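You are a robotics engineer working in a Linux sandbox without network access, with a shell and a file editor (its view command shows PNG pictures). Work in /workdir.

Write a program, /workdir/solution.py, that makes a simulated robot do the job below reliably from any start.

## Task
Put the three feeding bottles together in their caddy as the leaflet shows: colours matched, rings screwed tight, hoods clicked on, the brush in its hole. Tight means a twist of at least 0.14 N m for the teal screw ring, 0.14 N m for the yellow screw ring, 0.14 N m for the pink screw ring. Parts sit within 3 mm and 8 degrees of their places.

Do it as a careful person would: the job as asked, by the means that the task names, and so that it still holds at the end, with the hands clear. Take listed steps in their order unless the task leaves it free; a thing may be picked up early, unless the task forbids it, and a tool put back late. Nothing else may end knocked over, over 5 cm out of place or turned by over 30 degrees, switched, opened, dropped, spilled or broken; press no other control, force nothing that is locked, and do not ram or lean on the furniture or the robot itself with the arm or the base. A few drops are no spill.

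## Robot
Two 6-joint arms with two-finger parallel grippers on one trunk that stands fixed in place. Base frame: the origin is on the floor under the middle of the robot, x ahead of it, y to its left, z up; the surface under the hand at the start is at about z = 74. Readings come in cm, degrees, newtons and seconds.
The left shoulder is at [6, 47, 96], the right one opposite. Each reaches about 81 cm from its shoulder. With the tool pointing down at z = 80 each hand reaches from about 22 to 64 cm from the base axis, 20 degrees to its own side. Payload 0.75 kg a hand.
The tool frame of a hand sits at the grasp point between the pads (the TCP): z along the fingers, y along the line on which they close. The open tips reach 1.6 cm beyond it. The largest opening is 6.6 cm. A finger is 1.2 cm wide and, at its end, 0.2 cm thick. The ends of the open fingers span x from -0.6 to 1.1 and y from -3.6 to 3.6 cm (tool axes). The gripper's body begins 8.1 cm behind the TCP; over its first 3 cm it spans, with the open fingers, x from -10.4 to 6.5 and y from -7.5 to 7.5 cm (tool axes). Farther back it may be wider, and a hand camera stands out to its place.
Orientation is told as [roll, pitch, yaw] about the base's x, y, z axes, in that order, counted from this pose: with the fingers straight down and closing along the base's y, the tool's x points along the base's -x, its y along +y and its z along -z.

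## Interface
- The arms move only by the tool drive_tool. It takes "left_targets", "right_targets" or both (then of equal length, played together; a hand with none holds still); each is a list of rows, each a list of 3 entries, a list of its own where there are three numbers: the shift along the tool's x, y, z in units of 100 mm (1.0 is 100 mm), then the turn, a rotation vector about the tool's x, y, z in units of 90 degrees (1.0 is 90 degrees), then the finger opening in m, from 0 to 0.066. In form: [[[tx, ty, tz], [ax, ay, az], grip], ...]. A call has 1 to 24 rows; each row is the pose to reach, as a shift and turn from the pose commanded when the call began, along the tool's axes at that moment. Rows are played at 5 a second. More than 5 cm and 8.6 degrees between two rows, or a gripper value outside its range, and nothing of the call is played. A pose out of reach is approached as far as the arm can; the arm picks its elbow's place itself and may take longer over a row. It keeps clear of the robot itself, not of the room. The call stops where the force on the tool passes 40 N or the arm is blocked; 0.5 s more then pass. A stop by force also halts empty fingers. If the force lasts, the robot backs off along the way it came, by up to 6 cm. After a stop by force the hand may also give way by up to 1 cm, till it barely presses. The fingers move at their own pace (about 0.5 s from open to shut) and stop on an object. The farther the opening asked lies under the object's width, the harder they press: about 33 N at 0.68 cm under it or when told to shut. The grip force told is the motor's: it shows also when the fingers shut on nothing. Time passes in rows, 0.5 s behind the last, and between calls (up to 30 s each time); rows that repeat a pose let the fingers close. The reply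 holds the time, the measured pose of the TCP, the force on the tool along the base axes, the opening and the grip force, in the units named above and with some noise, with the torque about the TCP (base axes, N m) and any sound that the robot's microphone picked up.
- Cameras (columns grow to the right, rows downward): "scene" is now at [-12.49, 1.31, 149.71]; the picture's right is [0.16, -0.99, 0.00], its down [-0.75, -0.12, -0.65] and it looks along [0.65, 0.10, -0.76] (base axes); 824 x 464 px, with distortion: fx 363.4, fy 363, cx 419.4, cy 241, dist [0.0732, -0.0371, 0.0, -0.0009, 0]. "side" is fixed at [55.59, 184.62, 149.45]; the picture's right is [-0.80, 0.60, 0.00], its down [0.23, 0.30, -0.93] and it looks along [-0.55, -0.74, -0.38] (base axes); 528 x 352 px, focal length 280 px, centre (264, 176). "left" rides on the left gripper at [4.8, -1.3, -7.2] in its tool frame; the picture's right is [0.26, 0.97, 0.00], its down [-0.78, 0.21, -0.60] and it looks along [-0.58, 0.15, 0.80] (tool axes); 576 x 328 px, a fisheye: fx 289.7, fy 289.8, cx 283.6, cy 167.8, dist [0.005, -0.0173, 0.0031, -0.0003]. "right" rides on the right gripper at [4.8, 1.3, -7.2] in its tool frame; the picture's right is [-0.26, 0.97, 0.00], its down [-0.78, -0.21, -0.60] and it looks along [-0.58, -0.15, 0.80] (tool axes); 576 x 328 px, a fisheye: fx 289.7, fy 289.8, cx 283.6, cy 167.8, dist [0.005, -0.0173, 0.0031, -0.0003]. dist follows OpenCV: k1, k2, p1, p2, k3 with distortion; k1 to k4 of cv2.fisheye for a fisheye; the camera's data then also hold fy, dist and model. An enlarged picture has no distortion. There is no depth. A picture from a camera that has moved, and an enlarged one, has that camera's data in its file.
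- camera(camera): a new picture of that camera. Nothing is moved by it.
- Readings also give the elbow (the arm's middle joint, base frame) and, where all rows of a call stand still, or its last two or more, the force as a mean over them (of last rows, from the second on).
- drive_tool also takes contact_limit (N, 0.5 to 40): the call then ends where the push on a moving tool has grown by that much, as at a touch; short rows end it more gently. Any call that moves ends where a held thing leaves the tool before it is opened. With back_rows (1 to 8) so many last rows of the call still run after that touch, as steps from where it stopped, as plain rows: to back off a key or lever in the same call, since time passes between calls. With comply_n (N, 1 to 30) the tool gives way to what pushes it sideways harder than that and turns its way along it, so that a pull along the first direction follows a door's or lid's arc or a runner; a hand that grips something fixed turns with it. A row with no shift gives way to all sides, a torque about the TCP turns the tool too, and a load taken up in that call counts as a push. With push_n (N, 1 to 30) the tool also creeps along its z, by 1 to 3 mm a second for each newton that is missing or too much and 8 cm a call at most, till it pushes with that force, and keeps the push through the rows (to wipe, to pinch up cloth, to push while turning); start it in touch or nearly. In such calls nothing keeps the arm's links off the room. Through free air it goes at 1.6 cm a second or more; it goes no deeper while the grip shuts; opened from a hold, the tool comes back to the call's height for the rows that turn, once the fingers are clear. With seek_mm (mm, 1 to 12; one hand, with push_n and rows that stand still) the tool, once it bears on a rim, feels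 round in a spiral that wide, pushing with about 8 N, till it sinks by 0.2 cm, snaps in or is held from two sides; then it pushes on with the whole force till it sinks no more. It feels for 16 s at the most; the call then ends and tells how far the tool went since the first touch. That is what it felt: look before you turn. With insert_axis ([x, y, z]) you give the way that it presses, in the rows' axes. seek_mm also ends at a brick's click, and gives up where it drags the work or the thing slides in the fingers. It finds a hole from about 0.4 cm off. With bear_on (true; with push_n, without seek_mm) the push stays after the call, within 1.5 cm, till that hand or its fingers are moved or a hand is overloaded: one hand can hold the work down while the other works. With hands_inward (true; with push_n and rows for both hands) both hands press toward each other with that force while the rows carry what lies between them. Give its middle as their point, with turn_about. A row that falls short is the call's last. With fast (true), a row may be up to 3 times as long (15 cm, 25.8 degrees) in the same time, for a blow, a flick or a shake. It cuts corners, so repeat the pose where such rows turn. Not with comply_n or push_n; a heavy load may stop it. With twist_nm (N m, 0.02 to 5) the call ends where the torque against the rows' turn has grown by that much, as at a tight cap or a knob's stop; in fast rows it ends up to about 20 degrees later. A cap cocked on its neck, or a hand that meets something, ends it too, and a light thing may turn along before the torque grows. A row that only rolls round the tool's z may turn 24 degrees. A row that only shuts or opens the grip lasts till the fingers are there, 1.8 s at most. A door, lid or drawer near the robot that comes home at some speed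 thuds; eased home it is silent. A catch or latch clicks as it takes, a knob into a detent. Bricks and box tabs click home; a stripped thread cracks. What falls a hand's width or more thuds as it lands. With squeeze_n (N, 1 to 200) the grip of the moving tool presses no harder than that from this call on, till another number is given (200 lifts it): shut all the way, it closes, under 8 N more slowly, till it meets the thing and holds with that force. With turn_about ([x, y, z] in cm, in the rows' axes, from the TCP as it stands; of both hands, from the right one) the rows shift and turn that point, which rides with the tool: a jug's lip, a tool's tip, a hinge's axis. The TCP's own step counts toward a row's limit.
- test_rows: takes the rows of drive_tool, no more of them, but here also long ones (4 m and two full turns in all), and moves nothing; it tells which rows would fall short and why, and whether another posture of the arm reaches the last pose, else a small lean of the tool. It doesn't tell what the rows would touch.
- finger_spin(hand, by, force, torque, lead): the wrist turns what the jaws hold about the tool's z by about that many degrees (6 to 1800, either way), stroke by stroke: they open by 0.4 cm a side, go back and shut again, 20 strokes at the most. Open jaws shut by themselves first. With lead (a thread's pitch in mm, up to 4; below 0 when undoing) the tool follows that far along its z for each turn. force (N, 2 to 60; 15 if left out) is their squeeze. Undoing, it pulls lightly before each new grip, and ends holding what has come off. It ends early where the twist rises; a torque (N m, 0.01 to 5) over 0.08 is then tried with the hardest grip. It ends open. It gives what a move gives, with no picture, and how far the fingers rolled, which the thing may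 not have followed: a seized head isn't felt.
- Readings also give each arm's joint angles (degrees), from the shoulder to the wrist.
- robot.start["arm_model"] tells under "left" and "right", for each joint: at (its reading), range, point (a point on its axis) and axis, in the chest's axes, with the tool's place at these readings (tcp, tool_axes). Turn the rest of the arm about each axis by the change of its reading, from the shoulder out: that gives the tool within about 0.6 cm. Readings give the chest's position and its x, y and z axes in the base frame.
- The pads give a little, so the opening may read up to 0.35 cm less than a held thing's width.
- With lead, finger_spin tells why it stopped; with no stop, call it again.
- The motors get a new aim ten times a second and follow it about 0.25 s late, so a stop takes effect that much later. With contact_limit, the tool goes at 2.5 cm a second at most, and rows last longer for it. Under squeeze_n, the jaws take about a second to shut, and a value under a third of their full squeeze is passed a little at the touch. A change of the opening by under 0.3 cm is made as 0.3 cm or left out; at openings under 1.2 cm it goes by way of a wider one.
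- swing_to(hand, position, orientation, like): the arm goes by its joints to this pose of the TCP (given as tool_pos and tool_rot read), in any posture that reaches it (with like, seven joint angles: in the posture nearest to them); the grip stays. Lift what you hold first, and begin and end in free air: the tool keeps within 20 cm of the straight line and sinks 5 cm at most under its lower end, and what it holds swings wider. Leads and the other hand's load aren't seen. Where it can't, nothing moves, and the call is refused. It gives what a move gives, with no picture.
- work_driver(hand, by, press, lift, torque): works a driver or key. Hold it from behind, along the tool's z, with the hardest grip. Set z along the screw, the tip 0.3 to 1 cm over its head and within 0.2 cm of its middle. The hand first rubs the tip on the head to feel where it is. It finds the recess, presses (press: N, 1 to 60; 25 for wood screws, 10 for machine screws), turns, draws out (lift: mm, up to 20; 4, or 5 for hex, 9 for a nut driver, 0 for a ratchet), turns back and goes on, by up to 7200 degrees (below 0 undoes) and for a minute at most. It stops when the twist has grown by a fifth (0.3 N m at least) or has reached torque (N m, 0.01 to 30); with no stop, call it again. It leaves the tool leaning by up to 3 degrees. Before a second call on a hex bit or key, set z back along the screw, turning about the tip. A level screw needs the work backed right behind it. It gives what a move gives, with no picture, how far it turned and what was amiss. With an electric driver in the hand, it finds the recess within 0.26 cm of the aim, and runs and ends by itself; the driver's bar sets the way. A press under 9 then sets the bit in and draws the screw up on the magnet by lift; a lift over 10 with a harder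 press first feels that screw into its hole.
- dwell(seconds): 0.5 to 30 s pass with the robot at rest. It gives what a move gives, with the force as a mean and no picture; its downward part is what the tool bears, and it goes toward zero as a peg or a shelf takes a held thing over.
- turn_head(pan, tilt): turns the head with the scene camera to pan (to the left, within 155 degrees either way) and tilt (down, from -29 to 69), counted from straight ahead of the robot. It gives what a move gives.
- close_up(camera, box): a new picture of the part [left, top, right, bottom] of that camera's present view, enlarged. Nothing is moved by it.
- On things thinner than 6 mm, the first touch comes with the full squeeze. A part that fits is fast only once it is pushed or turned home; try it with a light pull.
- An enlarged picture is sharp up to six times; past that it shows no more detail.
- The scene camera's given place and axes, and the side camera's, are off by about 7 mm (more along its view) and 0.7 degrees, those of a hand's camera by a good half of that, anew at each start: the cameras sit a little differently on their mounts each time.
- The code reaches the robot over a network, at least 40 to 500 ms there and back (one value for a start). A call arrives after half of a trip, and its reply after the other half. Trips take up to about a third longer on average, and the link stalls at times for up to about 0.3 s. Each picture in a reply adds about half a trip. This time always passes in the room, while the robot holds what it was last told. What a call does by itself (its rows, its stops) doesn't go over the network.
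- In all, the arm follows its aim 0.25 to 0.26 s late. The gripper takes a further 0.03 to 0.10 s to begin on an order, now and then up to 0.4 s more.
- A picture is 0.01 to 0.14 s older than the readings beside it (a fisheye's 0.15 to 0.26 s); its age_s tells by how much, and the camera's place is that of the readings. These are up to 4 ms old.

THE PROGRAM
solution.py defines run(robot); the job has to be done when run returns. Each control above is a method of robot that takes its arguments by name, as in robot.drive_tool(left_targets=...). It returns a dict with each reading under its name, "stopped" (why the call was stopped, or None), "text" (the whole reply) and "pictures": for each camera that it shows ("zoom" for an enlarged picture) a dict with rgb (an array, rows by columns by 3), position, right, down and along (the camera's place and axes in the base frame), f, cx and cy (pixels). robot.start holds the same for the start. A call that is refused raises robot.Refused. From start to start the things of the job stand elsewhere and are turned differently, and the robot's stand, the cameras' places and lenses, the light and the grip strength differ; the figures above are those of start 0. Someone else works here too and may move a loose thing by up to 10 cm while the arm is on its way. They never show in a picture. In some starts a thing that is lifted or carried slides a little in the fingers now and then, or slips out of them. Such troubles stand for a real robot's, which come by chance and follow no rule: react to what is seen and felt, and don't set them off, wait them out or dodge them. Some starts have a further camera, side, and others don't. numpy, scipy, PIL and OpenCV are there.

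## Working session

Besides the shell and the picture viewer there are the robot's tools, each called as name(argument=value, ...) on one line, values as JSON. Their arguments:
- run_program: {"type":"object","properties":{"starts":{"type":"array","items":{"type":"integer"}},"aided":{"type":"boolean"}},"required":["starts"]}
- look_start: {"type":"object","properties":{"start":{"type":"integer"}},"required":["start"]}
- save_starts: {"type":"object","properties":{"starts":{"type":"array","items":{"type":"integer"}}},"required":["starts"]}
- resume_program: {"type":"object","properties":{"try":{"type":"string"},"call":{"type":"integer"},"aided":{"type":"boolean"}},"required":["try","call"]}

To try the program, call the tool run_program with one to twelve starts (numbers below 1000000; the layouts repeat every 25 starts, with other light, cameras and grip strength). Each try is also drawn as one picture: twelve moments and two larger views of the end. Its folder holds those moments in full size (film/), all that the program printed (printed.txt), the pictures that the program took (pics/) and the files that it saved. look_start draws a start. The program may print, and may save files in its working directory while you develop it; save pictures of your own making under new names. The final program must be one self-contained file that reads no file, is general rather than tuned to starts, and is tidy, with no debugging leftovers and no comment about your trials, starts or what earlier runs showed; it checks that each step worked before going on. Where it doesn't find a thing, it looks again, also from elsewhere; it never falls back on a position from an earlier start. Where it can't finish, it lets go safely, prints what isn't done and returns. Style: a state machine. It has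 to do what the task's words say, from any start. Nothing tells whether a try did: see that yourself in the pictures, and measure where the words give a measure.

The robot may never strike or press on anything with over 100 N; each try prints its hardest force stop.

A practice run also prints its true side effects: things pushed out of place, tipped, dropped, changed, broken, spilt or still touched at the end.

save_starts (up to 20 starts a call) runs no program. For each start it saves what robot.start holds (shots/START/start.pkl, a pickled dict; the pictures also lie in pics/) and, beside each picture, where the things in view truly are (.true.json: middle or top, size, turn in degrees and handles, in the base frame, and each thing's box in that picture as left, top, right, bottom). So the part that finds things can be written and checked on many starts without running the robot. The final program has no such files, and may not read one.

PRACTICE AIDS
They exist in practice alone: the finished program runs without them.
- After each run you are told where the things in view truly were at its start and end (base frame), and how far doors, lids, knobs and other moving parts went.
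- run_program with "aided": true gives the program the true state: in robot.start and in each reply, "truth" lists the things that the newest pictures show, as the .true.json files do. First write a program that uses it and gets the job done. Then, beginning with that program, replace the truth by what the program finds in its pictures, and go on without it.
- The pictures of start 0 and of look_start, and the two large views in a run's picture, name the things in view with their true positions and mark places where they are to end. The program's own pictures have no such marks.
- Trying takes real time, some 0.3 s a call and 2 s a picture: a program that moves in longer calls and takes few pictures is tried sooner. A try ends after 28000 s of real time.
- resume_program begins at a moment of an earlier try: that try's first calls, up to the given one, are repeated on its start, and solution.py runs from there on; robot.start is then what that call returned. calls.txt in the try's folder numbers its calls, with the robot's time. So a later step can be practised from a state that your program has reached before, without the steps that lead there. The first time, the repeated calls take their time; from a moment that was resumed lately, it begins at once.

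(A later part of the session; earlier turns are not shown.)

```bash
cd /workdir && cat src/g_job.py
```

```text
# ---------------------------------------------------------------- the job

WORK_TOP = 74.0
CADDY_TOP = WORK_TOP - MAT_LOW[2]
# For each kind of part: the height of its seat over the caddy's top, how far over the seat it is clear
# of everything, how far over the seat it first meets its guide, and the squeeze that it is held with.
Fitting = collections.namedtuple("Fitting", "height rise entry squeeze")
FITTINGS = {"bottle": Fitting(-2.3, 4.0, 2.3, 25), "vent": Fitting(2.3, 7.5, 0.9, 14),
            "teat": Fitting(8.8, 2.5, 1.1, 2.5), "ring": Fitting(7.95, 6.0, 1.2, 20),
            "hood": Fitting(9.45, 5.0, 0.8, 200), "brush": Fitting(-2.3, 4.0, 2.3, 200)}
# Offsets (along the camera's view, across it) at which a part that does not go in is tried again.
PECKS = [(0, 0), (0.22, 0), (-0.22, 0), (0, 0.22), (0, -0.22), (0.42, 0.1), (-0.42, -0.1), (0.25, -0.35),
         (-0.25, 0.35), (0.25, 0.35), (-0.25, -0.35)]
THREAD_PITCH, THREAD_TURNS = 0.3, 2
TIGHT, TWIST_MARGIN = 0.14, 0.04  # N m
MOST_SETBACKS, MOST_SURVEYS = 30, 10


def in_short_order(arm, tools):
    """Numbers of the tool poses, each time going on to the nearest."""
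    q, at, left, order = arm.joints_for(tools)[0], arm.q, list(range(len(tools))), []
    while left:
        order.append(left.pop(int(np.argmin(norm(q[left] - at)))))
        at = q[order[-1]]
    return order


def levelled(caddy):
    """A measured pose of the caddy, stood level on the mat."""
    return pose(about(2, math.degrees(math.atan2(caddy[1, 0], caddy[0, 0]))), [*caddy[:2, 3], CADDY_TOP])


class Job:
    """The state machine. Each state is a method that gives the next state; a setback leads to recover."""

    def __init__(self, robot):
        self.robot = robot
        self.arms = [Arm(robot, name) for name in HANDS]
        self.scene = Scene(pose(position=[53, 0, CADDY_TOP]))
        self.planner = Planner(self.scene, self.arms)
        self.sightings = []
        self.colours = None
        self.stage = "bottle"
        self.surveys = self.setbacks = 0
        self.shunned = collections.defaultdict(list)
        self.part = self.arm = self.hold = self.place = self.hole = None
        self.held = None
        self.setting_aside = False
        self.views = []

    # -- moving

    def travel(self, arm, goal):
        for other in self.arms:
            if other is not arm:
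                self.park(other)
        self.go(arm, goal)

    def go(self, arm, goal):
        path, at = [], arm.q
        balls, without = hand_balls(arm, arm.gap), []
        if arm is self.arm and self.held is not None:
            load = apply(self.held, SKINS[self.part.kind][::3])
            balls, without = np.vstack([balls, np.c_[load, np.full(len(load), 0.3)]]), [self.part]
        for corner in self.planner.route(arm, goal, balls, without):
            path += list(arm.joint_path(at, corner))
            at = corner
        self.drive(arm, path)

    def drive(self, arm, path, **options):
        stopped = arm.follow(path, **options)
        if stopped:
            raise Setback(f"the {arm.name} arm was stopped: {stopped}")

    def park(self, arm):
        rest = pose(pointing(0, 0), [28, 47 * arm.side, 112])
        if arm.aim is None:
            arm.swing(rest)
        elif gap_between(arm.tool, rest)[0] > 5:
            self.go(arm, rest)

    def slide(self, goal, pace=1.0):
        """Move the working hand along a straight line."""
        self.drive(self.arm, self.arm.line(goal, pace))

    def let_go(self):
        """Open the working hand and draw it back along its fingers, or else upward."""
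        arm, self.held, self.setting_aside = self.arm, None, False
        arm.grip(max(self.hold.opening, min(arm.gap + 1, FULL_OPENING)))
        goals = [backed(arm.tool, STANDOFF), shifted(backed(arm.tool, 3), 4 * UP), shifted(arm.tool, 4 * UP)]
        for goal in goals:
            if arm.ease(goal) > -0.3:
                return self.slide(goal)

    def peck(self, tool, entry):
        """Lower the held part on to its guide and, if it enters, home; false where it is held up."""
        arm = self.arm
        self.slide(shifted(tool, (entry + 0.5) * UP), 0.7)
        miss = arm.settle(shifted(tool, (entry + 0.4) * UP))
        for height in ([entry - 0.8] if entry > 1 else []) + [-0.3]:
            self.drive(arm, [*arm.line(shifted(tool, height * UP), 0.3)])
            lag = arm.tool[2, 3] - tool[2, 3] - max(height, 0)
            note(f"peck {height:.1f} miss {miss:.2f} lag {lag:.2f}", arm.tool[:3, 3] - tool[:3, 3], arm.reply[arm.name + "_contact_force"])  # dev
            if lag > 0.35 and entry:
                return False
        return True

    def push(self, most):
        """Press straight down, harder and harder, till something snaps home."""
        arm, q = self.arm, self.arm.q
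        arm.heard = ""
        for force in np.arange(6, most + 1, 4):
            self.drive(arm, [q] * 2, press=force)
            note("push", force, arm.tool[:3, 3] - arm.tool_at(q)[:3, 3], arm.reply[arm.name + "_contact_force"], arm.heard)  # dev
            if "snap" in arm.heard:
                break
        self.drive(arm, [q] * 7, press=np.linspace(force, 0, 7))
        return "snap" in arm.heard

    def stroke(self, tools, force):
        """Grip the ring, turn it while pressing its bottle into the caddy, and let go; gives the twist."""
        arm, path = self.arm, self.arm.joints_for(tools)[0]
        arm.settle(tools[0], 0.1, 3)
        if abs(arm.grip(0, squeeze_n=200) - self.hold.width) > 0.5:
            raise Setback(f"the fingers missed the {self.part}")
        self.drive(arm, [path[0]] * 4 + [*path[1:]] + [path[-1]] * 3,
                   press=np.minimum(np.arange(1, len(path) + 7) / 4, 1) * force)
        twist = arm.reply[arm.name + "_torque"][2]
        note("stroke", force, "turned", self.part.turned, "T", twist, "F", arm.reply[arm.name + "_contact_force"], "defl", arm.aim + arm.slack(arm.q)[0] - arm.q - arm.wind_up(arm.q, force), "off", arm.tool[:3, 3] - tools[-1][:3, 3], arm.heard)  # dev
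        self.drive(arm, [path[-1]] * 4, press=np.linspace(0.75 * force, 1, 4))
        arm.grip(self.hold.opening)
        return twist

    # -- looking

    def look(self, arm, points, margin=6):
        arm.note(self.robot.dwell(seconds=0.5))
        return photograph(arm, points, margin)

    def sight(self, arm, margin=12):
        """Look at the caddy and calibrate on it; false if it was not found."""
        view = self.look(arm, apply(self.scene.caddy, CADDY_CORNERS), margin)
        found = sight_caddy(view, CADDY_TOP)
        if found is None:
            return False
        camera, info, self.colours = found
        if not any(other.arm is arm for other, _, _ in self.sightings):
            arm.white = white_of(view, camera)
        caddy = self.scene.caddy if self.sightings else view.camera @ inverse(camera)
        self.sightings.append((view, camera, info))
        self.scene.anchor(calibrate(self.arms, self.sightings, levelled(caddy))[0])
        return True

    def learn(self, arm, count=13):
        """Calibrate an arm on the caddy, from postures that differ as much as they can."""
        tools = self.planner.viewpoints(arm, self.scene.spot(-1, -2, 0), (28, 33, 40), hand_balls(arm, arm.gap),
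                                        (-135, -90, -45, 0, 45, 90, 135, 180))[0]
        tools = tools[angle(tools[:, :3, 2], -UP) < 55]
        q = arm.joints_for(tools)[0] / [15, 12, 25, 35, 25, 90]
        chosen = [int(np.argmin(norm(q - q.mean(0))))]
        while len(chosen) < count:
            chosen.append(int(np.argmax(norm(q[:, None] - q[chosen]).min(1))))
        for k in in_short_order(arm, tools[chosen]):
            self.travel(arm, tools[chosen[k]])
            self.sight(arm)

    def side_view(self, tool):
        """A tool pose that shows the part clearly, from another side than the hand at that pose does."""
        arm, part = self.arm, self.part
        tools, eyes = self.planner.viewpoints(arm, part.middle, (19, 25), hand_balls(arm, arm.gap),
                                              (self.hold.roll - 30, self.hold.roll + 30))
        if not len(tools):
            return None
        apart = angle(eyes - part.middle, (tool @ arm.camera_mount())[:3, 3] - part.middle)
        cost = abs(apart - 50) / 10 + norm(arm.joints_for(tools)[0] - arm.joints_for(tool)[0]) / 50
        order = np.argsort(cost)[:25]
        points = ball(part.middle, 1.5)
        cost = [cost[k] + 6 * self.scene.hidden(eyes[k], unit(points - eyes[k]), norm(points - eyes[k]) - 1.5,
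                                                [part, "mat"]).mean() for k in order]
        return tools[order[np.argmin(cost)]]

    def follow_part(self):
        """Sharpen the part's pose with one more view."""
        part, scene = self.part, self.scene
        self.views.append(self.look(self.arm, ball(part.middle, PAINTED[part.kind].radius + 2.5)))
        masks = [scene.unexplained(view, part.paint, [part]) for view in self.views]
        place, share = refined(part.kind, part.pose, self.views, masks, (1, 1, 0.3, 6, 6, 6))
        cover, sight = scene.agreement(part.kind, place, self.views[-1:], masks[-1:], [part])
        note("follow", part, place[:3, 3], place[:3, 2], f"moved {middle_of(part.kind, place) - part.middle} share {share:.2f} cover {cover:.2f} sight {sight:.2f}")  # dev
        if cover < 0.64 and sight > 0.15:
            raise Setback(f"the {part} is not where it was")
        part.pose = place

    def look_in_hand(self):
        """Measure how the part sits between the fingers; gives how far it has moved in them."""
        arm, part, shape = self.arm, self.part, PAINTED[self.part.kind]
        part.pose = arm.tool @ self.held
        view = self.look(arm, ball(part.middle, shape.radius + 1))
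        mask = self.scene.unexplained(view, part.paint, [part])
        eyes, rays = edge_rays([view], [mask], part.middle, shape.radius + 1.2, 400)
        if len(rays) < 30 or arm.gap < 0.25:
            raise Setback(f"the {part} does not show in the hand")
        held, share = fit_shape(shape, self.held, apply(inverse(view.tool), eyes), rays @ view.tool[:3, :3],
                                (0.5, 0.3, 0.2, 0.12, 0.08, 0.05, 0.04, 0.04), (0.4, 0.15, 0.4, 2, 6, 2))
        cover = self.scene.agreement(part.kind, view.tool @ held, [view], [mask], [part])[0]
        note("in hand", held[:3, 3], held[:3, 2], f"moved {held[:3, 3] - self.held[:3, 3]} {angle(held[:3, 2], self.held[:3, 2]):.1f} share {share:.2f} cover {cover:.2f} gap {arm.gap}")  # dev
        moved = norm(apply(held, SKINS[part.kind]) - apply(self.held, SKINS[part.kind])).max()
        self.held = held
        self.hold = copy.copy(self.hold)
        self.hold.tool = inverse(held)
        return moved

    def in_place(self, part, views):
        """Whether the views show a part sitting straight at its pose; None where they do not show it."""
        masks = [self.scene.unexplained(view, part.paint, [part]) for view in views]
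        place, share = refined(part.kind, part.pose, views, masks, (0.3, 0.3, 0.3, 4, 4, 4))
        cover, sight = self.scene.agreement(part.kind, place, views, masks, [part])
        off = middle_of(part.kind, place) - part.middle
        across = max(norm(np.cross(off, unit(part.middle - view.eye))) for view in views)
        note("in place?", part, off, f"across {across:.2f} tilt {angle(place[:3, 2], UP):.1f} share {share:.2f} cover {cover:.2f} sight {sight:.2f}")  # dev
        return None if sight < 0.2 else cover > 0.6 and across < 0.33 and angle(place[:3, 2], UP) < 7

    # -- seats

    def seat(self, kind, hole):
        along = BRUSH_HOLE_Y if kind == "brush" else DOTS[hole, 1]
        return self.scene.caddy @ pose(position=[0, along, FITTINGS[kind].height])

    def hole_for(self, part):
        """The hole of a part's colour, or else the nearest one that lacks such a part."""
        if part.paint in COLOURS:
            return self.colours.index(part.paint)
        taken = [other.hole for other in self.scene.parts if other.kind == part.kind and other.seated]
        return min(set(range(3)) - set(taken), key=lambda hole: abs(DOTS[hole, 1] - self.scene.local(part.middle)[1]))

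    def uppermost(self, hole):
        return [part for part in self.scene.parts if part.seated and part.hole == hole and part.kind != "brush"][-1:]

    # -- states

    def begin(self):
        for arm in self.arms:
            self.park(arm)
        return self.find_caddy

    def find_caddy(self):
        """Find the caddy with each hand's camera, and calibrate that arm on it."""
        for arm in self.arms:
            for distance, azimuth, tilt in itertools.product((42, 36, 48), (40, 25, 55), (25, 15)):
                tool = looking_at(arm, self.scene.caddy[:3, 3], distance, -azimuth * arm.side, tilt, 30 * arm.side)
                if arm.ease(tool) > 0:
                    self.travel(arm, tool)
                    if self.sight(arm, 60):
                        break
            else:
                return self.finish
            self.learn(arm)
        return self.survey

    def survey(self):
        """Look over the whole work place, every part of it from two sides."""
        if self.surveys == MOST_SURVEYS:
            return self.finish
        self.surveys += 1
        views = []
        for arm in self.arms[::-1]:
            targets = [self.scene.spot(x, y * arm.side - 2) for x in (-13, 11) for y in (9, 9, 32, 32)]
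            tools = np.array([self.planner.overview(arm, target, 44, (-1) ** k * (28 + 17 * self.surveys))
                              for k, target in enumerate(targets)])
            for k in in_short_order(arm, tools):
                self.travel(arm, tools[k])
                views.append(self.look(arm, ball(targets[k], 21)))
        self.scene.boxes.pop("unseen", None)
        self.scene.find_leaflet(views)
        self.scene.observe(views)
        lost = any(part.pose is None for part in self.scene.parts)
        note("lost", [str(part) for part in self.scene.parts if part.pose is None])  # dev
        return self.survey if lost and self.surveys == 1 else self.choose

    def choose(self):
        """Take the next part in the leaflet's order, and plan its first move."""
        scene, planner = self.scene, self.planner
        todo = [part for part in scene.parts if not part.done]
        stage = todo[0].kind if todo else None
        if stage != self.stage:
            self.stage = stage
            return self.review
        if not todo:
            return self.finish
        due = [part for part in todo if part.kind == stage and part.pose is not None]
        for part in due:
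            if part.seated:
                self.part = part
                return self.screw if stage == "ring" else self.press
        if stage == "bottle":
            seats = [self.seat("bottle", hole) for hole in range(3)]
            behind = [part for part in todo if part.pose is not None and scene.local(part.middle)[0] > 0]
            walled = [part for part in behind if planner.walled_in(part, seats)]
            due = [part for part in walled if part not in due] + sorted(due, key=lambda part: part not in walled)
        for part in due:
            hole = self.hole_for(part)
            seat = self.seat(part.kind, hole)
            move = planner.first_move(part, seat, FITTINGS[part.kind].rise, self.shunned[part], part.kind != stage)
            if move:
                self.part, (self.arm, self.hold, self.place) = part, move
                self.hole = hole if self.place is seat else None
                note("move", part, self.arm.name, self.hold.slant, self.hold.roll, self.hold.width, "hole", self.hole, self.place[:3, 3])  # dev
                return self.inspect
        return self.survey

    def inspect(self):
        """Look at the part from the side, and then from where the fingers will come."""
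        arm, part = self.arm, self.part
        self.views = []
        tool = self.planner.grasp(arm, self.hold, part, part.pose)
        aside = self.side_view(backed(tool, STANDOFF))
        if aside is not None:
            self.travel(arm, aside)
            self.follow_part()
        arm.opening = self.hold.opening
        tool = self.planner.grasp(arm, self.hold, part, part.pose, near=tool)
        self.travel(arm, backed(tool, STANDOFF))
        self.follow_part()
        return self.take

    def take(self):
        """Bring the fingers round the part, shut them and lift."""
        arm, part, hold = self.arm, self.part, self.hold
        self.slide(backed(self.planner.grasp(arm, hold, part, part.pose, near=arm.tool), 3.2))
        self.follow_part()
        self.shunned[part].append((arm, hold))
        tool = self.planner.grasp(arm, hold, part, part.pose, near=arm.tool)
        arm.settle(backed(tool, 3.0), 0.12, 2)
        self.slide(tool, 0.6)
        miss = arm.settle(tool, 0.1, 3)
        gap = arm.grip(0, squeeze_n=FITTINGS[part.kind].squeeze)
        note(f"gripped {gap} of {hold.width} miss {miss:.2f}", arm.tool[:3, 3] - tool[:3, 3])  # dev
        if not max(hold.width - 1.0, 0.25) < gap < hold.width + 0.5:
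            raise Setback(f"the fingers missed the {part}")
        held = inverse(arm.tool) @ part.pose
        self.held = pose(aligning(held[:3, 2], held[:3, 2] * [1, 0, 1]) @ held[:3, :3], held[:3, 3] * [1, 0, 1])
        self.slide(shifted(arm.tool, LIFT * UP))
        self.look_in_hand()
        self.shunned[part].pop()
        return self.carry

    def carry(self):
        """Bring the part over its place, and again if it has slid in the fingers meanwhile."""
        rise = LIFT if self.hole is None else FITTINGS[self.part.kind].rise
        for near in (None, True, True):
            tool = self.planner.grasp(self.arm, self.hold, self.part, self.place, rise, near and self.arm.tool)
            self.travel(self.arm, shifted(tool, rise * UP))
            if self.look_in_hand() < 0.4:
                break
        return self.lower

    def lower(self):
        """Set the part down on its place; where it does not enter, lift it and try a little aside."""
        arm, part = self.arm, self.part
        entry = 0 if self.hole is None else FITTINGS[part.kind].entry
        tool = self.planner.grasp(arm, self.hold, part, self.place, 0, near=arm.tool)
        over = shifted(tool, (arm.tool[2, 3] - tool[2, 3]) * UP)
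        self.slide(over)
        arm.settle(over, 0.15, 2, 0.5)
        ahead = unit((self.place[:3, 3] - (tool @ arm.camera_mount())[:3, 3]) * [1, 1, 0])
        for along, across in PECKS:
            if self.peck(shifted(tool, along * ahead + across * np.cross(UP, ahead)), entry):
                part.fast = part.kind == "hood" and self.hole is not None and self.push(26)
                return self.release
            self.slide(shifted(arm.tool, 1.3 * UP), 0.7)
        raise Setback(f"the {part} does not go into its place")

    def release(self):
        """Let go, and check that the part sits where it should."""
        part = self.part
        part.pose = self.place if self.hole is not None else self.arm.tool @ self.held
        self.let_go()
        self.views = []
        if self.hole is None:
            self.follow_part()
            return self.choose
        for aside in (False, True):
            if aside:
                tool = self.side_view(self.arm.tool)
                if tool is None:
                    break
                self.travel(self.arm, tool)
            self.views.append(self.look(self.arm, ball(part.middle, PAINTED[part.kind].radius + 2.5)))
            if self.in_place(part, self.views) or part.fast:
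                part.seated, part.hole = True, self.hole
                return self.choose
        raise Setback(f"the {part} does not sit in its place")

    def screw(self):
        """Turn the ring, stroke by stroke, till its twist has risen well above what it took to run it down."""
        ring = self.part
        seat = self.seat("ring", ring.hole)
        ring.pose = shifted(seat, -0.3 * UP)
        arm, self.hold, tools = self.planner.stroke(ring)
        self.arm, arm.opening = arm, self.hold.opening
        note("screw", arm.name, self.hold.slant, self.hold.roll, len(tools))  # dev

        def sunk(poses):
            return shifted(poses, (0.3 - THREAD_PITCH * min(ring.turned / 360, THREAD_TURNS)) * UP)

        self.travel(arm, backed(sunk(tools[0]), STANDOFF))
        self.slide(sunk(tools[0]))
        running, tight = [], 0
        while tight < 2 and ring.turned < 360 * (THREAD_TURNS + 2):
            force = 10 if ring.turned == 0 else 21 if ring.turned < 360 * (THREAD_TURNS + 1) else 25
            twist = self.stroke(sunk(tools), force)
            ring.turned += STROKE_STEP * (len(tools) - 1)
            if ring.turned < 360 * THREAD_TURNS - 90:
                running.append(twist)
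            elif running and twist - np.median(running) > TIGHT + TWIST_MARGIN:
                tight += 1
            if tight < 2:
                self.drive(arm, arm.joints_for(sunk(tools[::-1]))[0])
        ring.pose = sunk(ring.pose)
        self.let_go()
        ring.fast = True
        note("screwed", tight, self.in_place(ring, [self.look(arm, ball(ring.middle, 5))]))  # dev
        return self.choose

    def press(self):
        """Click a hood on that has not clicked under the grip: push on its top with the shut fingers."""
        hood = self.part
        self.arm, self.hold = self.planner.best_hold(hood, PUSHING_HOLDS)
        tool = self.planner.grasp(self.arm, self.hold, hood, hood.pose)
        self.arm.grip(0, squeeze_n=200)
        self.travel(self.arm, shifted(tool, LIFT * UP))
        self.slide(shifted(tool, 0.5 * UP))
        self.arm.settle(shifted(tool, 0.4 * UP), 0.15, 3)
        self.slide(shifted(tool, -0.2 * UP), 0.3)
        snapped = self.push(34)
        self.slide(shifted(tool, LIFT * UP))
        note("pressed", snapped)  # dev
        hood.fast = True
        return self.choose

    def review(self):
        """Look at the caddy from both sides: where it stands, and whether all that was put in still sits."""
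        scene, views, caddies = self.scene, [], []
        for arm in sorted(self.arms, key=lambda arm: arm is not self.arm):
            self.travel(arm, self.planner.overview(arm, scene.spot(-1, -2, 5), 33, 0, 1.0))
            views.append(self.look(arm, apply(scene.caddy, np.vstack([CADDY_CORNERS, DOTS + [4, 0, 15]])), 12))
            found = sight_caddy(views[-1], CADDY_TOP)
            if found:
                caddies.append(levelled(views[-1].camera @ inverse(found[0])))
        note("caddy", [(inverse(scene.caddy) @ caddy)[[0, 1, 1], [3, 3, 0]] * [1, 1, 57] for caddy in caddies])  # dev
        if caddies:
            caddy = levelled(np.mean(caddies, 0))
            if norm(apply(caddy, CADDY_CORNERS) - apply(scene.caddy, CADDY_CORNERS)).max() > 0.5 / len(caddies):
                scene.move_caddy(caddy)
        for part in [part for hole in range(3) for part in self.uppermost(hole)] + scene.parts[-1:]:
            if part.seated and self.in_place(part, views) is False and not part.fast:
                part.seated, self.part = False, part
                return self.search
        return self.choose

    def recover(self):
        """After a setback: put aside what is still held, else draw the hand back and look round."""
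        if self.setbacks > MOST_SETBACKS or self.colours is None:
            return self.finish
        if self.part is None:
            return self.survey
        self.arm.note(self.robot.dwell(seconds=1.5))
        if self.held is not None:
            self.part.pose = self.arm.tool @ self.held
            if self.arm.gap > 0.3 and not self.setting_aside:
                return self.set_aside
        self.let_go()
        return self.search

    def set_aside(self):
        """Put the held part down in the open, to take it afresh."""
        self.setting_aside = True
        if self.hole is not None and norm((self.part.pose - self.place)[:2, 3]) < 3:
            self.slide(shifted(self.arm.tool, max(self.place[2, 3] + FITTINGS[self.part.kind].rise - self.part.pose[2, 3], 0) * UP))
        with contextlib.suppress(Setback):
            self.look_in_hand()
        self.place, self.hole = self.planner.resting_place(self.arm, self.hold, self.part), None
        if self.place is None:
            raise Setback(f"there is no place to put the {self.part} down")
        return self.carry

    def search(self):
        """Look round the place where the part was last known, from two sides."""
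        scene, part = self.scene, self.part
        if part.seated or part.pose is None:
            return self.review
        spot = np.r_[part.middle[:2], scene.mat + 2]
        arm = min(self.arms, key=lambda arm: norm(spot - arm.shoulder) - 10 * (arm is self.arm))
        scene.boxes["unseen"] = (pose(position=spot), np.array([-13, -13, -3]), np.array([13, 13, 10]))
        views = []
        for swing in (-40, 40):
            self.travel(arm, self.planner.overview(arm, spot, 38, swing))
            views.append(self.look(arm, ball(spot, 18)))
        del scene.boxes["unseen"]
        seen = scene.observe(views, part)
        note("search", part, part in seen, part.pose is not None and part.middle, "lost", [str(part) for part in self.scene.parts if part.pose is None])  # dev
        if part not in seen:
            part.pose = None
        self.stage = None if norm(scene.local(spot)[:1]) < 12 else self.stage
        return self.choose if part in seen else self.survey

    def finish(self):
        """Clear the hands and tell what is not done."""
        for arm in self.arms:
            with contextlib.suppress(Setback, self.robot.Refused):
                self.park(arm)
        left = [str(part) for part in self.scene.parts if not part.done]
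        print("Not done: " + ", ".join(left) if left else "The three bottles and the brush are in the caddy.")

    def run(self):
        state = self.begin
        while state:
            try:
                state = state()
            except (Setback, self.robot.Refused) as setback:
                print(f"Setback: {setback}")
                self.setbacks += 1
                state = self.recover


def run(robot):
    Job(robot).run()
```

```bash
cd /workdir && cat src/x_dev.py build.py && cat tmp/ld.py tmp/lg.py tmp/ih.py tmp/sh.py && ls runs | tail -20 && df -h /workdir | tail -1
```

```text
import pickle, time, traceback, base64, zlib, copy
np.set_printoptions(linewidth=200, suppress=True, precision=2)
class Tap:
    def __init__(s, robot, first=0): s._r, s.n, s.start, s.t, s.log, s.truth = robot, first, robot.start, 0, [], {}
    def __getattr__(s, name):
        f = getattr(s._r, name)
        if name == 'Refused': return f
        def call(**kw):
            s.n += 1
            r = f(**kw)
            s.t = r.get('time', s.t)
            s.log.append((s.n, name, {k: (v if not k.endswith('targets') else len(v)) for k, v in kw.items()}, {k: v for k, v in r.items() if k not in ('pictures',)}))
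            return r
        return call
DEV = dict(views={}, snaps=[], notes=[])
_vi = View.__init__
def _view_init(self, arm, picture):
    _vi(self, arm, picture); self.number = arm.robot.n
    DEV['views'][self.number] = dict(hand=arm.name, q=self.q, gap=self.gap, lens=self.lens, cal=arm.calibration.copy(), white=arm.white.copy())
View.__init__ = _view_init
def note(*a):
    DEV['notes'].append(f"[{TAP.n} {TAP.t:.0f}s] " + ' '.join(str(x) for x in a))
class Pk(pickle.Pickler):
    def persistent_id(s, o):
        if isinstance(o, Tap): return ('robot',)
        if isinstance(o, Shape):
            for k, v in globals().items():
                if v is o: return ('global', k)
        if isinstance(o, Hold):
            for k, v in HOLDS.items():
                if o in v: return ('hold', k, v.index(o))
        if isinstance(o, type) and o.__name__ in ('Job', 'Arm', 'Scene', 'Planner', 'Part', 'View', 'Hold') : return ('global', o.__name__)
        if isinstance(o, np.ndarray) and o.size > 50000: return ('none',)
class Uk(pickle.Unpickler):
    def persistent_load(s, p):
        return {'robot': lambda: TAP, 'global': lambda: globals()[p[1]], 'hold': lambda: HOLDS[p[1]][p[2]], 'none': lambda: None}[p[0]]()
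View.__getstate__ = lambda s: {k: v for k, v in s.__dict__.items() if k in ('arm', 'lens', 'q', 'gap', 'number', 'tool', 'camera', 'eye')}
Arm.__getstate__ = lambda s: {k: (v if k != 'reply' else None) for k, v in s.__dict__.items()}
import io
def snap(job, name):
    b = io.BytesIO(); Pk(b).dump(job); DEV['snaps'].append((TAP.n, TAP.t, name, zlib.compress(b.getvalue())))
def unsnap(b): return Uk(io.BytesIO(zlib.decompress(b))).load()
def dev_save():
    st = dict(TAP.start); st['pictures'] = {h: dict(st['pictures'][h], rgb=np.zeros((328, 576, 0))) for h in HANDS}
    pickle.dump(dict(DEV, start=st, log=TAP.log), open('log.pkl', 'wb'))
    open('notes.txt', 'w').write('\n'.join(DEV['notes']) + '\n')
def _watch(name):
    f = getattr(Job, name)
    def g(self):
        snap(self, name); note('STATE', name, getattr(self, 'part', '') or '')
        try: return f(self)
        except (Setback, TAP.Refused) as e: note('SETBACK', e); raise
    g.__name__ = name
    setattr(Job, name, g)
import inspect
for _n, _f in list(vars(Job).items()):
    if inspect.isfunction(_f) and _f.__code__.co_argcount == 1 and _n not in ('run',) and _f.__code__.co_firstlineno >= Job.begin.__code__.co_firstlineno * 0 and _n in STATES: _watch(_n)
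def run(robot):
    global TAP
    TAP = Tap(robot, RESUME[0] if RESUME else 0); t0 = time.process_time()
    if RESUME:
        TAP.start = dict(robot.start); TAP.start.update(RESUME[3])
        job = unsnap(RESUME[2]); job.begin = getattr(job, RESUME[1])
        for a in job.arms: a.reply = robot.start
        for p in job.scene.parts:
            pass
        job.views = []
    else: job = Job(TAP)
    try: job.run()
    except BaseException: print(traceback.format_exc()[-1500:])
    finally:
        job.__dict__.pop('begin', None); snap(job, 'end'); dev_save(); print(f'calls {TAP.n} time {TAP.t:.0f} cpu {time.process_time() - t0:.0f} views {len(DEV["views"])}')
_send = Arm.send
def _logged(self, aims, opening=None, **o):
    r = _send(self, aims, opening, **o)
    DEV.setdefault('aims', []).append((TAP.n, self.name, np.array(aims[-1]), self.q.copy(), r))
    return r
Arm.send = _logged
import sys,glob,re,pickle,base64,zlib
src=''.join(open(f).read() for f in sorted(glob.glob('/workdir/src/[a-w]_*.py')))
args=sys.argv[1:]
if 'final' in args:
    open('/workdir/solution.py','w').write(re.sub(r'\n *note\(.*\)  # dev','',src));sys.exit()
extra=''.join(open(f'/workdir/src/{a}').read() for a in args if a.endswith('.py'));args=[a for a in args if not a.endswith('.py')]
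body=src[src.index('    # -- states'):]
states=re.findall(r'    def (\w+)\(self\):',body+extra)
res='None'
if args:
    d=pickle.load(open(glob.glob(f'/workdir/runs/{args[0]}*')[0]+'/log.pkl','rb'))
    s=[s for s in d['snaps'] if s[0]==int(args[1]) and (len(args)<4 or s[2]==args[3])][0]
    print('resume',s[:3])
    blob=pickle.dumps((s[0],args[2] if len(args)>2 else s[2],s[3],{k:d['start'][k] for k in ('pictures','arm_model')}))
    res=f'__import__("pickle").loads(__import__("base64").b64decode({base64.b64encode(blob)!r}))'
open('/workdir/solution.py','w').write(src+extra+f'\nSTATES={states!r}\nRESUME={res}\n'+open('/workdir/src/x_dev.py').read())
import sys,pickle;sys.path.insert(0,'/workdir')
import glob
src=''.join(open(f).read() for f in sorted(glob.glob('/workdir/src/[a-w]_*.py')))
exec(compile(src,'lib','exec'))
np.set_printoptions(linewidth=200,suppress=True,precision=2)
class Rb: pass
def load(run,st):
    d=pickle.load(open(f'/workdir/runs/{run}_start{st}/log.pkl','rb'))
    r=Rb();r.start=pickle.load(open(f'/workdir/shots/{st%25}/start.pkl','rb'))
    arms={h:Arm(r,h) for h in HANDS}
    for h,c in zip(HANDS,d['cal']): arms[h].calibration=c if len(c)>15 else np.insert(c,9,[0,0])
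    V=[]
    for e in d['views']:
        v=View.__new__(View);v.arm=arms[e['hand']];v.rgb=e['rgb'];v.lens=e['lens'];v.q=e['q'];v.gap=e['gap'];v.tag=e['tag'];v.e=e;v.outlines={};v.update();V.append(v)
    return d,arms,V
def grid(ims,n,name='/workdir/tmp/a.png',size=None):
    if size: ims=[cv2.resize(i,(size,size),interpolation=cv2.INTER_AREA) for i in ims]
    ims=list(ims)
    while len(ims)%n: ims.append(np.zeros_like(ims[0]))
    cv2.imwrite(name,np.vstack([np.hstack(ims[i:i+n]) for i in range(0,len(ims),n)])[:,:,::-1])
def poly(im,uv,col,closed=False): cv2.polylines(im,[np.round(uv*16).astype(np.int32)],closed,col,1,cv2.LINE_AA,4)
def rectify(v,T,e1,e2,r1,r2,s=30,off=np.zeros(3),gamma=.55,step=2):
    a=np.arange(r1[0],r1[1],1/s);b=np.arange(r2[1],r2[0],-1/s)
    P=off+a[None,:,None]*np.array(e1)+b[:,None,None]*np.array(e2)
    uv=v.pixels(apply(T,P.reshape(-1,3))).reshape(len(b),len(a),2).astype(np.float32)
    im=cv2.remap(v.rgb,uv[...,0],uv[...,1],cv2.INTER_CUBIC)
    im=(255*(im/255.)**gamma).astype(np.uint8);o=im.copy()
    for x in np.arange(np.ceil(r1[0]/step)*step,r1[1],step):
        u=int(round((x-r1[0])*s));cv2.line(o,(u,0),(u,len(b)),(255,0,0),1);cv2.putText(im,f'{x:g}',(u+2,12),0,.4,(0,0,255))
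    for y in np.arange(np.ceil(r2[0]/step)*step,r2[1],step):
        u=int(round((r2[1]-y)*s));cv2.line(o,(0,u),(len(a),u),(255,0,0),1);cv2.putText(im,f'{y:g}',(2,u-2),0,.4,(0,0,255))
    return cv2.addWeighted(im,.7,o,.3,0)

def recal(run,st):
    import os
    d,arms,V=load(run,st);fn=f'/workdir/tmp/r_{run}_{st}.pkl'
    if os.path.exists(fn): cal,caddy=pickle.load(open(fn,'rb'))
    else:
        S=[(v,*f[:2]) for v in V if v.tag in('cal','survey') for f in [sight_caddy(v,78)] if f]
        caddy,m=calibrate(list(arms.values()),S,d['caddy']);cal=[a.calibration for a in arms.values()]
        print(caddy[:3,3],np.degrees(np.arctan2(caddy[1,0],caddy[0,0])),m.round(1),*cal,sep='\n')
        pickle.dump((cal,caddy),open(fn,'wb'))
    for a,c in zip(arms.values(),cal): a.calibration=c
    for v in V: v.update()
    for a in arms.values(): a.white=np.median([white_of(v,inverse(caddy)@v.camera) for v in V if v.arm is a and v.tag=='cal'][:3],0)
    return caddy,arms,V
import json
KN={'feeding bottle':'bottle','vent tube':'vent','bottle teat':'teat','screw ring':'ring','teat hood':'hood','teat brush':'brush'}
def kind_of(name):
    w=name.split();c=w[0] if w[0] in COLOURS else None
    k=KN[' '.join(w[1:] if c else w)];return k,c or {'vent':'purple','teat':'tan','brush':'orange'}[k]
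def truth(st):
    allt={}
    for f in glob.glob(f'/workdir/shots/{st%25}/pics/*.true.json'):
        for t in json.load(open(f))['things']: allt[(t['name'],tuple(t['centre']))]=t
    return [(*kind_of(t['name']),t) for t in allt.values()]
COL=dict(teal=(0,255,200),yellow=(255,255,0),pink=(255,60,160),purple=(150,0,255),tan=(170,100,40),orange=(255,80,0),blue=(30,60,110))
def painted(v):
    im=(v.rgb*.4).astype(np.uint8)
    for p,m in v.masks.items(): im[m]=COL[p]
    im[v.blind]=(im[v.blind]*.5+(40,0,0)).astype(np.uint8);return im
def draw(im,v,kind,P,col=(255,0,0),shape=None):
    sh=shape or PAINTED[kind];uv=v.pixels(apply(P,ball(sh.centre,sh.radius*1.1)));lo=np.clip(uv.min(0),0,575).astype(int);hi=np.clip(uv.max(0),0,575).astype(int)
    if (hi-lo).min()<3: return im
    st=max(1,int((hi-lo).max()/130));g=np.stack(np.meshgrid(np.arange(lo[0],hi[0],st),np.arange(lo[1],hi[1],st)),-1)
    d=passing(sh,P,v.eye,v.rays(g.reshape(-1,2)))[0].reshape(g.shape[:2]).astype(np.float32)
    if st>1: d=cv2.warpAffine(d,np.array([[st,0,0],[0,st,0.]]),((d.shape[1]-1)*st+1,(d.shape[0]-1)*st+1))
    cs,_=cv2.findContours((d<0).astype(np.uint8),cv2.RETR_LIST,cv2.CHAIN_APPROX_NONE);cv2.drawContours(im,cs,-1,col,1,offset=tuple(int(x) for x in lo));return im
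def report(sc,T):
    out=[]
    for p in sc.parts:
        if p.pose is None: out.append(f'{p}: LOST');continue
        c=[t for k,cc,t in T if k==p.kind and cc==p.paint]
        if not c: out.append(f'{p}: no truth {p.middle}');continue
        t=min(c,key=lambda t:norm(t['centre']-cen(p)))
        out.append(f"{p}: {cen(p)-t['centre']} {angle(p.pose[:3,2],UP):.0f}/{t['tilt']}")
    print('; '.join(out))
def overlay(v,sc,a=.3):
    im=cv2.addWeighted(painted(v),a,v.rgb,1-a,0)
    for p in sc.parts:
        if p.pose is not None and angle(p.middle-v.eye,v.camera[:3,2])<50: draw(im,v,p.kind,p.pose,(255,255,255) if p.seated else (255,0,0))
    for s,P in sc.posts:
        if angle(P[:3,3]-v.eye,v.camera[:3,2])<50: draw(im,v,None,P,(0,255,0),s)
    return im[::-1,::-1]

def cen(p): return apply(p.pose,BODIES[p.kind].centre[None])[0]
from ld import *
import re,os,zlib,io
_dev=open('/workdir/src/x_dev.py').read()
exec(_dev[_dev.index('class Pk'):_dev.index('View.__getstate__')])
class Tap: pass
class Log:
    def __init__(s,run,st):
        s.dir=sorted(glob.glob(f'/workdir/runs/{int(run):03d}_start{st}')+glob.glob(f'/workdir/runs/{int(run):03d}_start{st}_*'))[0];s.d=pickle.load(open(s.dir+'/log.pkl','rb'));s.st=st
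        s.robot=Rb();s.robot.start=s.d['start'];s.calls={c[0]:c for c in s.d['log']}
        s.files=dict(zip(list(s.d['views'])[::-1],sorted(glob.glob(s.dir+'/pics/*_zoom.png'),key=lambda f:-int(os.path.basename(f).split('_')[0]))))
    def job(s,n=None,name=None):
        global TAP;TAP=s.robot
        sn=[x for x in s.d['snaps'] if (n is None or x[0]<=n) and (name is None or x[2]==name)][-1]
        return Uk(io.BytesIO(zlib.decompress(sn[3]))).load()
    def view(s,n,job,own=False):
        e=s.d['views'][n];v=View.__new__(View);v.arm=job.arms[HANDS.index(e['hand'])];v.lens=e['lens'];v.q=e['q'];v.gap=e['gap'];v.outlines={};v.number=n
        v.rgb=cv2.imread(s.files[n])[:,:,::-1].copy()
        if own: v.arm.calibration=e['cal']
        v.update();return v
    def views(s,a,b,job): return [s.view(n,job) for n in s.d['views'] if a<n<=b]
    def span(s,name,k=0):
        S=s.d['snaps'];i=[i for i,x in enumerate(S) if x[2]==name][k];return S[i][0],S[i+1][0]
def brief(sc,T,tol=.6,atol=8):
    b=[t for k,c,t in T if k=='brush'][0]['centre'];off=sc.caddy[:3,3]-[b[0]+15,b[1]+14.8,78];out=[]
    for p in sc.parts:
        if p.pose is None: out.append(f'{p}: LOST');continue
        t=min([t for k,cc,t in T if k==p.kind and cc==p.paint],key=lambda t:norm(t['centre']-cen(p)))
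        e=cen(p)-t['centre']-off;a=angle(p.pose[:3,2],UP)
        if norm(e)>tol or abs(a-t['tilt'])>atol: out.append(f"{p}: {e.round(1)} {a:.0f}/{t['tilt']}")
    return f'off {off[:2]} '+'; '.join(out)
def things(r,kind=None,paint=None):
    return [t for t in r.get('truth',[]) if t['name'].split()[-1] in ('bottle','tube','teat','ring','hood','brush') and (kind is None or kind_of(t['name'])[0]==kind) and (paint is None or kind_of(t['name'])[1]==paint)]
def nearest(r,kind,paint,p):
    T=things(r,kind,paint); return min(T,key=lambda t:norm(t['centre']-p)) if T else None
def offset(L):
    j=L.job(name='choose');b=[t for c in L.d['log'][:150] for t in things(c[3],'brush')][0]['centre']
    return np.array([b[0]+15,b[1]+14.8,78])-j.scene.frame[:3,3]
def noted(L,key):
    for line in L.d['notes']:
        w=line.split('] ',1)[1]
        if w.startswith(key): yield int(line[1:].split()[0]),w
from lg import *
# usage: ih.py run cols size start:n ...   in-hand pictures with logged fit and edge points
ims=[]
for a in sys.argv[4:]:
    st,n=a.split(':');n=int(n);L=Log(sys.argv[1],st)
    j=L.job(n-1);v=L.view(n,j);p=j.part
    w=[l for l in L.d['notes'] if l.startswith(f'[{n} ') and 'in hand' in l][0]
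    pos,ax=[np.array(x.split(),float) for x in re.findall(r'\[([-\d\. ]+)\]',w)[:2]]
    p.pose=v.tool@pose(frame_on(ax),pos)
    im=v.rgb.copy();m=j.scene.unexplained(v,p.paint,[p]);o=v.outline(m).astype(int);im[o[:,1],o[:,0]]=(0,255,0)
    draw(im,v,p.kind,p.pose);im=np.ascontiguousarray(im[::-1,::-1]);cv2.putText(im,a,(5,30),0,1,(0,0,255),2);ims.append(im)
grid(ims,int(sys.argv[2]),size=int(sys.argv[3]))
from lg import *
# usage: sh.py run start cols size n... (suffix o: overlay of next snapshot)
L=Log(sys.argv[1],sys.argv[2]);ims=[]
for a in sys.argv[5:]:
    n=int(a.rstrip('om'));S=[x for x in L.d['snaps'] if x[0]>=n][0];j=L.job(S[0],S[2]);v=L.view(n,j)
    if a[-1]=='o':
        if j.held is not None: j.part.pose=v.tool@j.held
        im=overlay(v,j.scene,.15)
    elif a[-1]=='m': im=painted(v)[::-1,::-1]
    else: im=v.rgb[::-1,::-1]
    im=np.ascontiguousarray(im);cv2.putText(im,a,(5,30),0,1,(0,0,255),2);ims.append(im)
grid(ims,int(sys.argv[3]),size=int(sys.argv[4]))
008_start3
008_start4
008_start5
008_start6
008_start7
008_start8
008_start9
009_start0
010_start0
011_start0
012_start0
013_start0
014_start0
015_start0
016_start0
017_start0
018_start0
018_start1
018_start2
018_start3
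/dev/vda        252G  3.1G   79G   4% /
```

```bash
cd /workdir && grep -h "in hand" runs/018_start0/notes.txt | cut -c1-170 | head -60; cat tmp/t22.py tmp/t23.py
```

```text
[164 324s] in hand [ 3.8  -0.01  0.33] [-0.97  0.    0.23] moved [ 0.   -0.01 -0.18] 3.1 share 0.94 cover 1.00 gap 0.63
[168 333s] in hand [ 3.79 -0.02  0.37] [-0.98  0.01  0.21] moved [-0.01 -0.01  0.04] 0.8 share 0.97 cover 0.94 gap 0.63
[199 372s] in hand [3.81 0.02 5.78] [-0.56  0.   -0.83] moved [-0.02  0.02  0.16] 0.5 share 0.89 cover 0.97 gap 5.22
[203 384s] in hand [ 3.82 -0.    5.78] [-0.56  0.01 -0.83] moved [ 0.01 -0.03 -0.  ] 0.4 share 0.79 cover 0.97 gap 5.22
[229 423s] in hand [3.04 0.08 6.26] [-0.43 -0.01 -0.9 ] moved [-0.02  0.08  0.23] 0.6 share 0.86 cover 0.99 gap 5.22
[233 431s] in hand [3.06 0.04 6.34] [-0.44  0.   -0.9 ] moved [ 0.02 -0.04  0.08] 0.6 share 0.78 cover 0.94 gap 5.22
[258 470s] in hand [4.84 0.09 4.83] [-0.71 -0.01 -0.7 ] moved [-0.04  0.09  0.26] 0.7 share 0.86 cover 0.97 gap 5.25
[262 479s] in hand [4.84 0.1  4.82] [-0.71 -0.01 -0.7 ] moved [ 0.    0.01 -0.01] 0.3 share 0.86 cover 0.99 gap 5.25
[300 537s] in hand [5.52 0.01 6.36] [-0.71  0.01 -0.7 ] moved [-0.03  0.01  0.1 ] 0.5 share 0.93 cover 0.95 gap 1.96
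[305 550s] in hand [5.52 0.05 6.38] [-0.71  0.01 -0.7 ] moved [-0.    0.04  0.01] 0.4 share 0.75 cover 0.90 gap 1.96
[334 599s] in hand [-5.37  0.02  6.26] [ 0.72  0.01 -0.7 ] moved [-0.11  0.02 -0.01] 0.9 share 0.96 cover 0.84 gap 1.96
[338 610s] in hand [-5.41 -0.    6.15] [ 0.73  0.   -0.68] moved [-0.04 -0.02 -0.11] 1.1 share 0.97 cover 0.90 gap 1.96
[364 651s] in hand [4.31 0.28 7.33] [-0.56 -0.04 -0.83] moved [-0.19  0.28  0.12] 2.2 share 0.80 cover 0.92 gap 1.96
[368 659s] in hand [4.34 0.28 7.38] [-0.57 -0.04 -0.82] moved [ 0.03 -0.    0.05] 0.7 share 0.92 cover 0.98 gap 1.96
[397 708s] in hand [ 0.91 -0.06  2.09] [-0.43  0.01 -0.9 ] moved [ 0.01 -0.06  0.04] 1.0 share 0.44 cover 0.88 gap 2.52
[400 713s] in hand [ 0.89 -0.12  2.1 ] [-0.42  0.04 -0.91] moved [-0.02 -0.06  0.01] 1.5 share 0.46 cover 0.89 gap 2.52
[445 777s] in hand [0.82 0.1  2.19] [-0.46 -0.01 -0.89] moved [-0.07  0.1   0.06] 3.2 share 0.51 cover 0.89 gap 2.52
[449 787s] in hand [0.78 0.16 2.22] [-0.44 -0.03 -0.9 ] moved [-0.04  0.06  0.03] 1.5 share 0.37 cover 0.91 gap 2.52
[481 831s] in hand [1.14 0.09 2.2 ] [-0.57 -0.01 -0.82] moved [-0.04  0.09  0.13] 0.9 share 0.50 cover 0.91 gap 2.59
[486 844s] in hand [1.1  0.24 2.18] [-0.54 -0.06 -0.84] moved [-0.04  0.15 -0.01] 3.2 share 0.42 cover 0.91 gap 2.59
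[536 911s] in hand [1.31 0.09 1.65] [-0.72 -0.01 -0.69] moved [ 0.12  0.09 -0.04] 1.5 share 0.50 cover 0.94 gap 5.03
[540 919s] in hand [1.22 0.09 1.83] [-0.7  -0.02 -0.71] moved [-0.09  0.    0.18] 1.4 share 0.59 cover 0.96 gap 5.03
[666 1210s] in hand [0.7  0.08 2.14] [-0.34 -0.   -0.94] moved [-0.06  0.08  0.16] 4.9 share 0.41 cover 0.77 gap 5.0
[669 1214s] in hand [0.68 0.06 2.16] [-0.33  0.   -0.94] moved [-0.02 -0.02  0.03] 0.4 share 0.45 cover 0.78 gap 5.0
[673 1223s] in hand [0.85 0.08 1.96] [-0.42 -0.   -0.91] moved [ 0.17  0.03 -0.21] 5.3 share 0.76 cover 0.92 gap 5.0
[676 1226s] in hand [0.87 0.08 1.93] [-0.43 -0.   -0.9 ] moved [ 0.02 -0.   -0.03] 0.5 share 0.82 cover 0.92 gap 5.0
[699 1259s] in hand [0.88 0.09 1.96] [-0.43 -0.01 -0.9 ] moved [-0.01  0.09 -0.  ] 0.6 share 0.80 cover 0.90 gap 5.0
[702 1265s] in hand [0.88 0.1  1.97] [-0.43 -0.   -0.9 ] moved [-0.    0.01  0.  ] 0.4 share 0.68 cover 0.90 gap 5.0
[839 1579s] in hand [0.96 0.05 2.4 ] [-0.46 -0.   -0.89] moved [0.03 0.05 0.25] 2.2 share 0.54 cover 0.90 gap 5.07
[843 1588s] in hand [0.94 0.1  2.13] [-0.42 -0.01 -0.91] moved [-0.02  0.05 -0.27] 2.4 share 0.69 cover 0.98 gap 5.07
[846 1591s] in hand [0.94 0.1  2.13] [-0.42 -0.01 -0.91] moved [0. 0. 0.] 0.1 share 0.69 cover 0.98 gap 5.07
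[977 1886s] in hand [0.7  0.05 2.39] [-0.4   0.   -0.92] moved [-0.03  0.05  0.31] 0.7 share 0.59 cover 0.85 gap 5.0
[981 1896s] in hand [0.75 0.11 2.05] [-0.39 -0.01 -0.92] moved [ 0.06  0.06 -0.34] 1.1 share 0.49 cover 0.82 gap 5.0
[984 1899s] in hand [0.75 0.12 2.05] [-0.39 -0.03 -0.92] moved [ 0.    0.01 -0.  ] 1.0 share 0.48 cover 0.84 gap 5.0
[1044 1965s] in hand [0.78 0.14 2.04] [-0.44 -0.04 -0.9 ] moved [ 0.03  0.02 -0.02] 3.4 share 0.38 cover 0.81 gap 4.96
[1047 1970s] in hand [0.82 0.14 2.  ] [-0.46 -0.05 -0.88] moved [ 0.04  0.   -0.04] 1.7 share 0.70 cover 0.92 gap 4.96
[1074 2016s] in hand [0.92 0.04 2.55] [-0.43  0.   -0.9 ] moved [-0.07  0.04  0.29] 1.4 share 0.64 cover 0.87 gap 4.96
[1078 2027s] in hand [0.95 0.03 2.66] [-0.45  0.01 -0.89] moved [ 0.04 -0.01  0.11] 1.3 share 0.65 cover 0.89 gap 4.96
[1121 2089s] in hand [0.92 0.1  2.15] [-0.42 -0.01 -0.91] moved [-0.02  0.1  -0.03] 0.4 share 0.96 cover 0.99 gap 4.96
[1124 2095s] in hand [0.91 0.1  2.16] [-0.43 -0.01 -0.9 ] moved [-0.01  0.    0.01] 0.4 share 0.57 cover 0.97 gap 4.96
from lg import *
for st in sys.argv[2:]:
    L=Log(sys.argv[1],st);off=offset(L);print(st,'offset',off)
    last=None;out=''
    for n,w in noted(L,'peck'):
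        j=L.job(n-1);p=j.part
        if j.hole is None: continue
        h=float(w.split()[1]);lag=float(w.split()[5])
        S=[s for s in L.d['snaps'] if s[0]<n][-1][0]
        first=h>0 or FITTINGS[p.kind].entry<=1
        if S!=last: print(out);out=f'{n} {p} {j.arm.name[0]}{j.hold.slant}{"r" if j.hold.roll else ""}';last=S
        if first:
            r=L.calls[n-1][3];seat=j.place[:3,3]+off
            t=nearest(r,p.kind,p.paint,seat+5*UP)
            b=nearest(r,'bottle',None,seat) if p.kind not in('bottle','brush') else None
            c=np.array(b['centre']) if b else seat
            ah=unit((j.place[:3,3]-(j.arm.tool@j.arm.camera_mount())[:3,3])*[1,1,0]);e=t['centre']-c
            out+=f' | {e@ah:.2f} {e@np.cross(UP,ah):.2f} t{t["tilt"]} ->'
        out+=f' {lag:.1f}'
    print(out)
from lg import *
# true in-hand position of the part, call by call; also sudden moves of other things
for st in sys.argv[2:]:
    L=Log(sys.argv[1],st);off=offset(L);S=L.d['snaps']
    for i,s in enumerate(S):
        if s[2]=='take':
            e=[x[0] for x in S[i+1:] if x[2] in('lower','recover')][0];j=L.job(s[0],'take');p=j.part;a=j.arm
            g=[n for n,w in noted(L,'gripped') if s[0]<n<=e]
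            if not g: continue
            rows=[];prev=cen(p)+off
            for n in range(g[0]-1,e+1):
                r=L.calls[n][3]
                if a.name+'_tool_pos' not in r: continue
                a.note(r);guess=prev if not rows else apply(a.tool,rows[-1][1][None])[0]+off
                t=nearest(r,p.kind,p.paint,guess)
                if t: rows.append((n,apply(inverse(a.tool),(t['centre']-off)[None])[0],t['tilt'],a.gap))
            if len(rows)<3: continue
            d=np.array([x[1] for x in rows]);jump=norm(d-d[1]).max()
            if jump>.35: print(st,p,f'{a.name[0]}{j.hold.slant}',' '.join(f'{n}:{(x-d[1]).round(1)}t{t}g{gp}' for n,x,t,gp in rows))
    last={}
    for c in L.d['log']:
        r=c[3];cur=things(r)
        for t in cur:
            k=t['name'];c0=np.array(t['centre'])
            known=last.setdefault(k,[])
            near=[x for x in known if norm(x[0]-c0)<1.0]
            if near: near[0][0]=c0
            else:
                tools=[np.array(r.get(h+'_tool_pos',[0,0,0])) for h in HANDS]
                if c[0]>150 and min(norm(x-c0) for x in tools)>7.5 and 'left_tool_pos' in r and c0[2]<82: print('   new place',c[0],k,c0,t['tilt'],'hand at',min(norm(x-c0) for x in tools).round(1))
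                known.append([c0])
```

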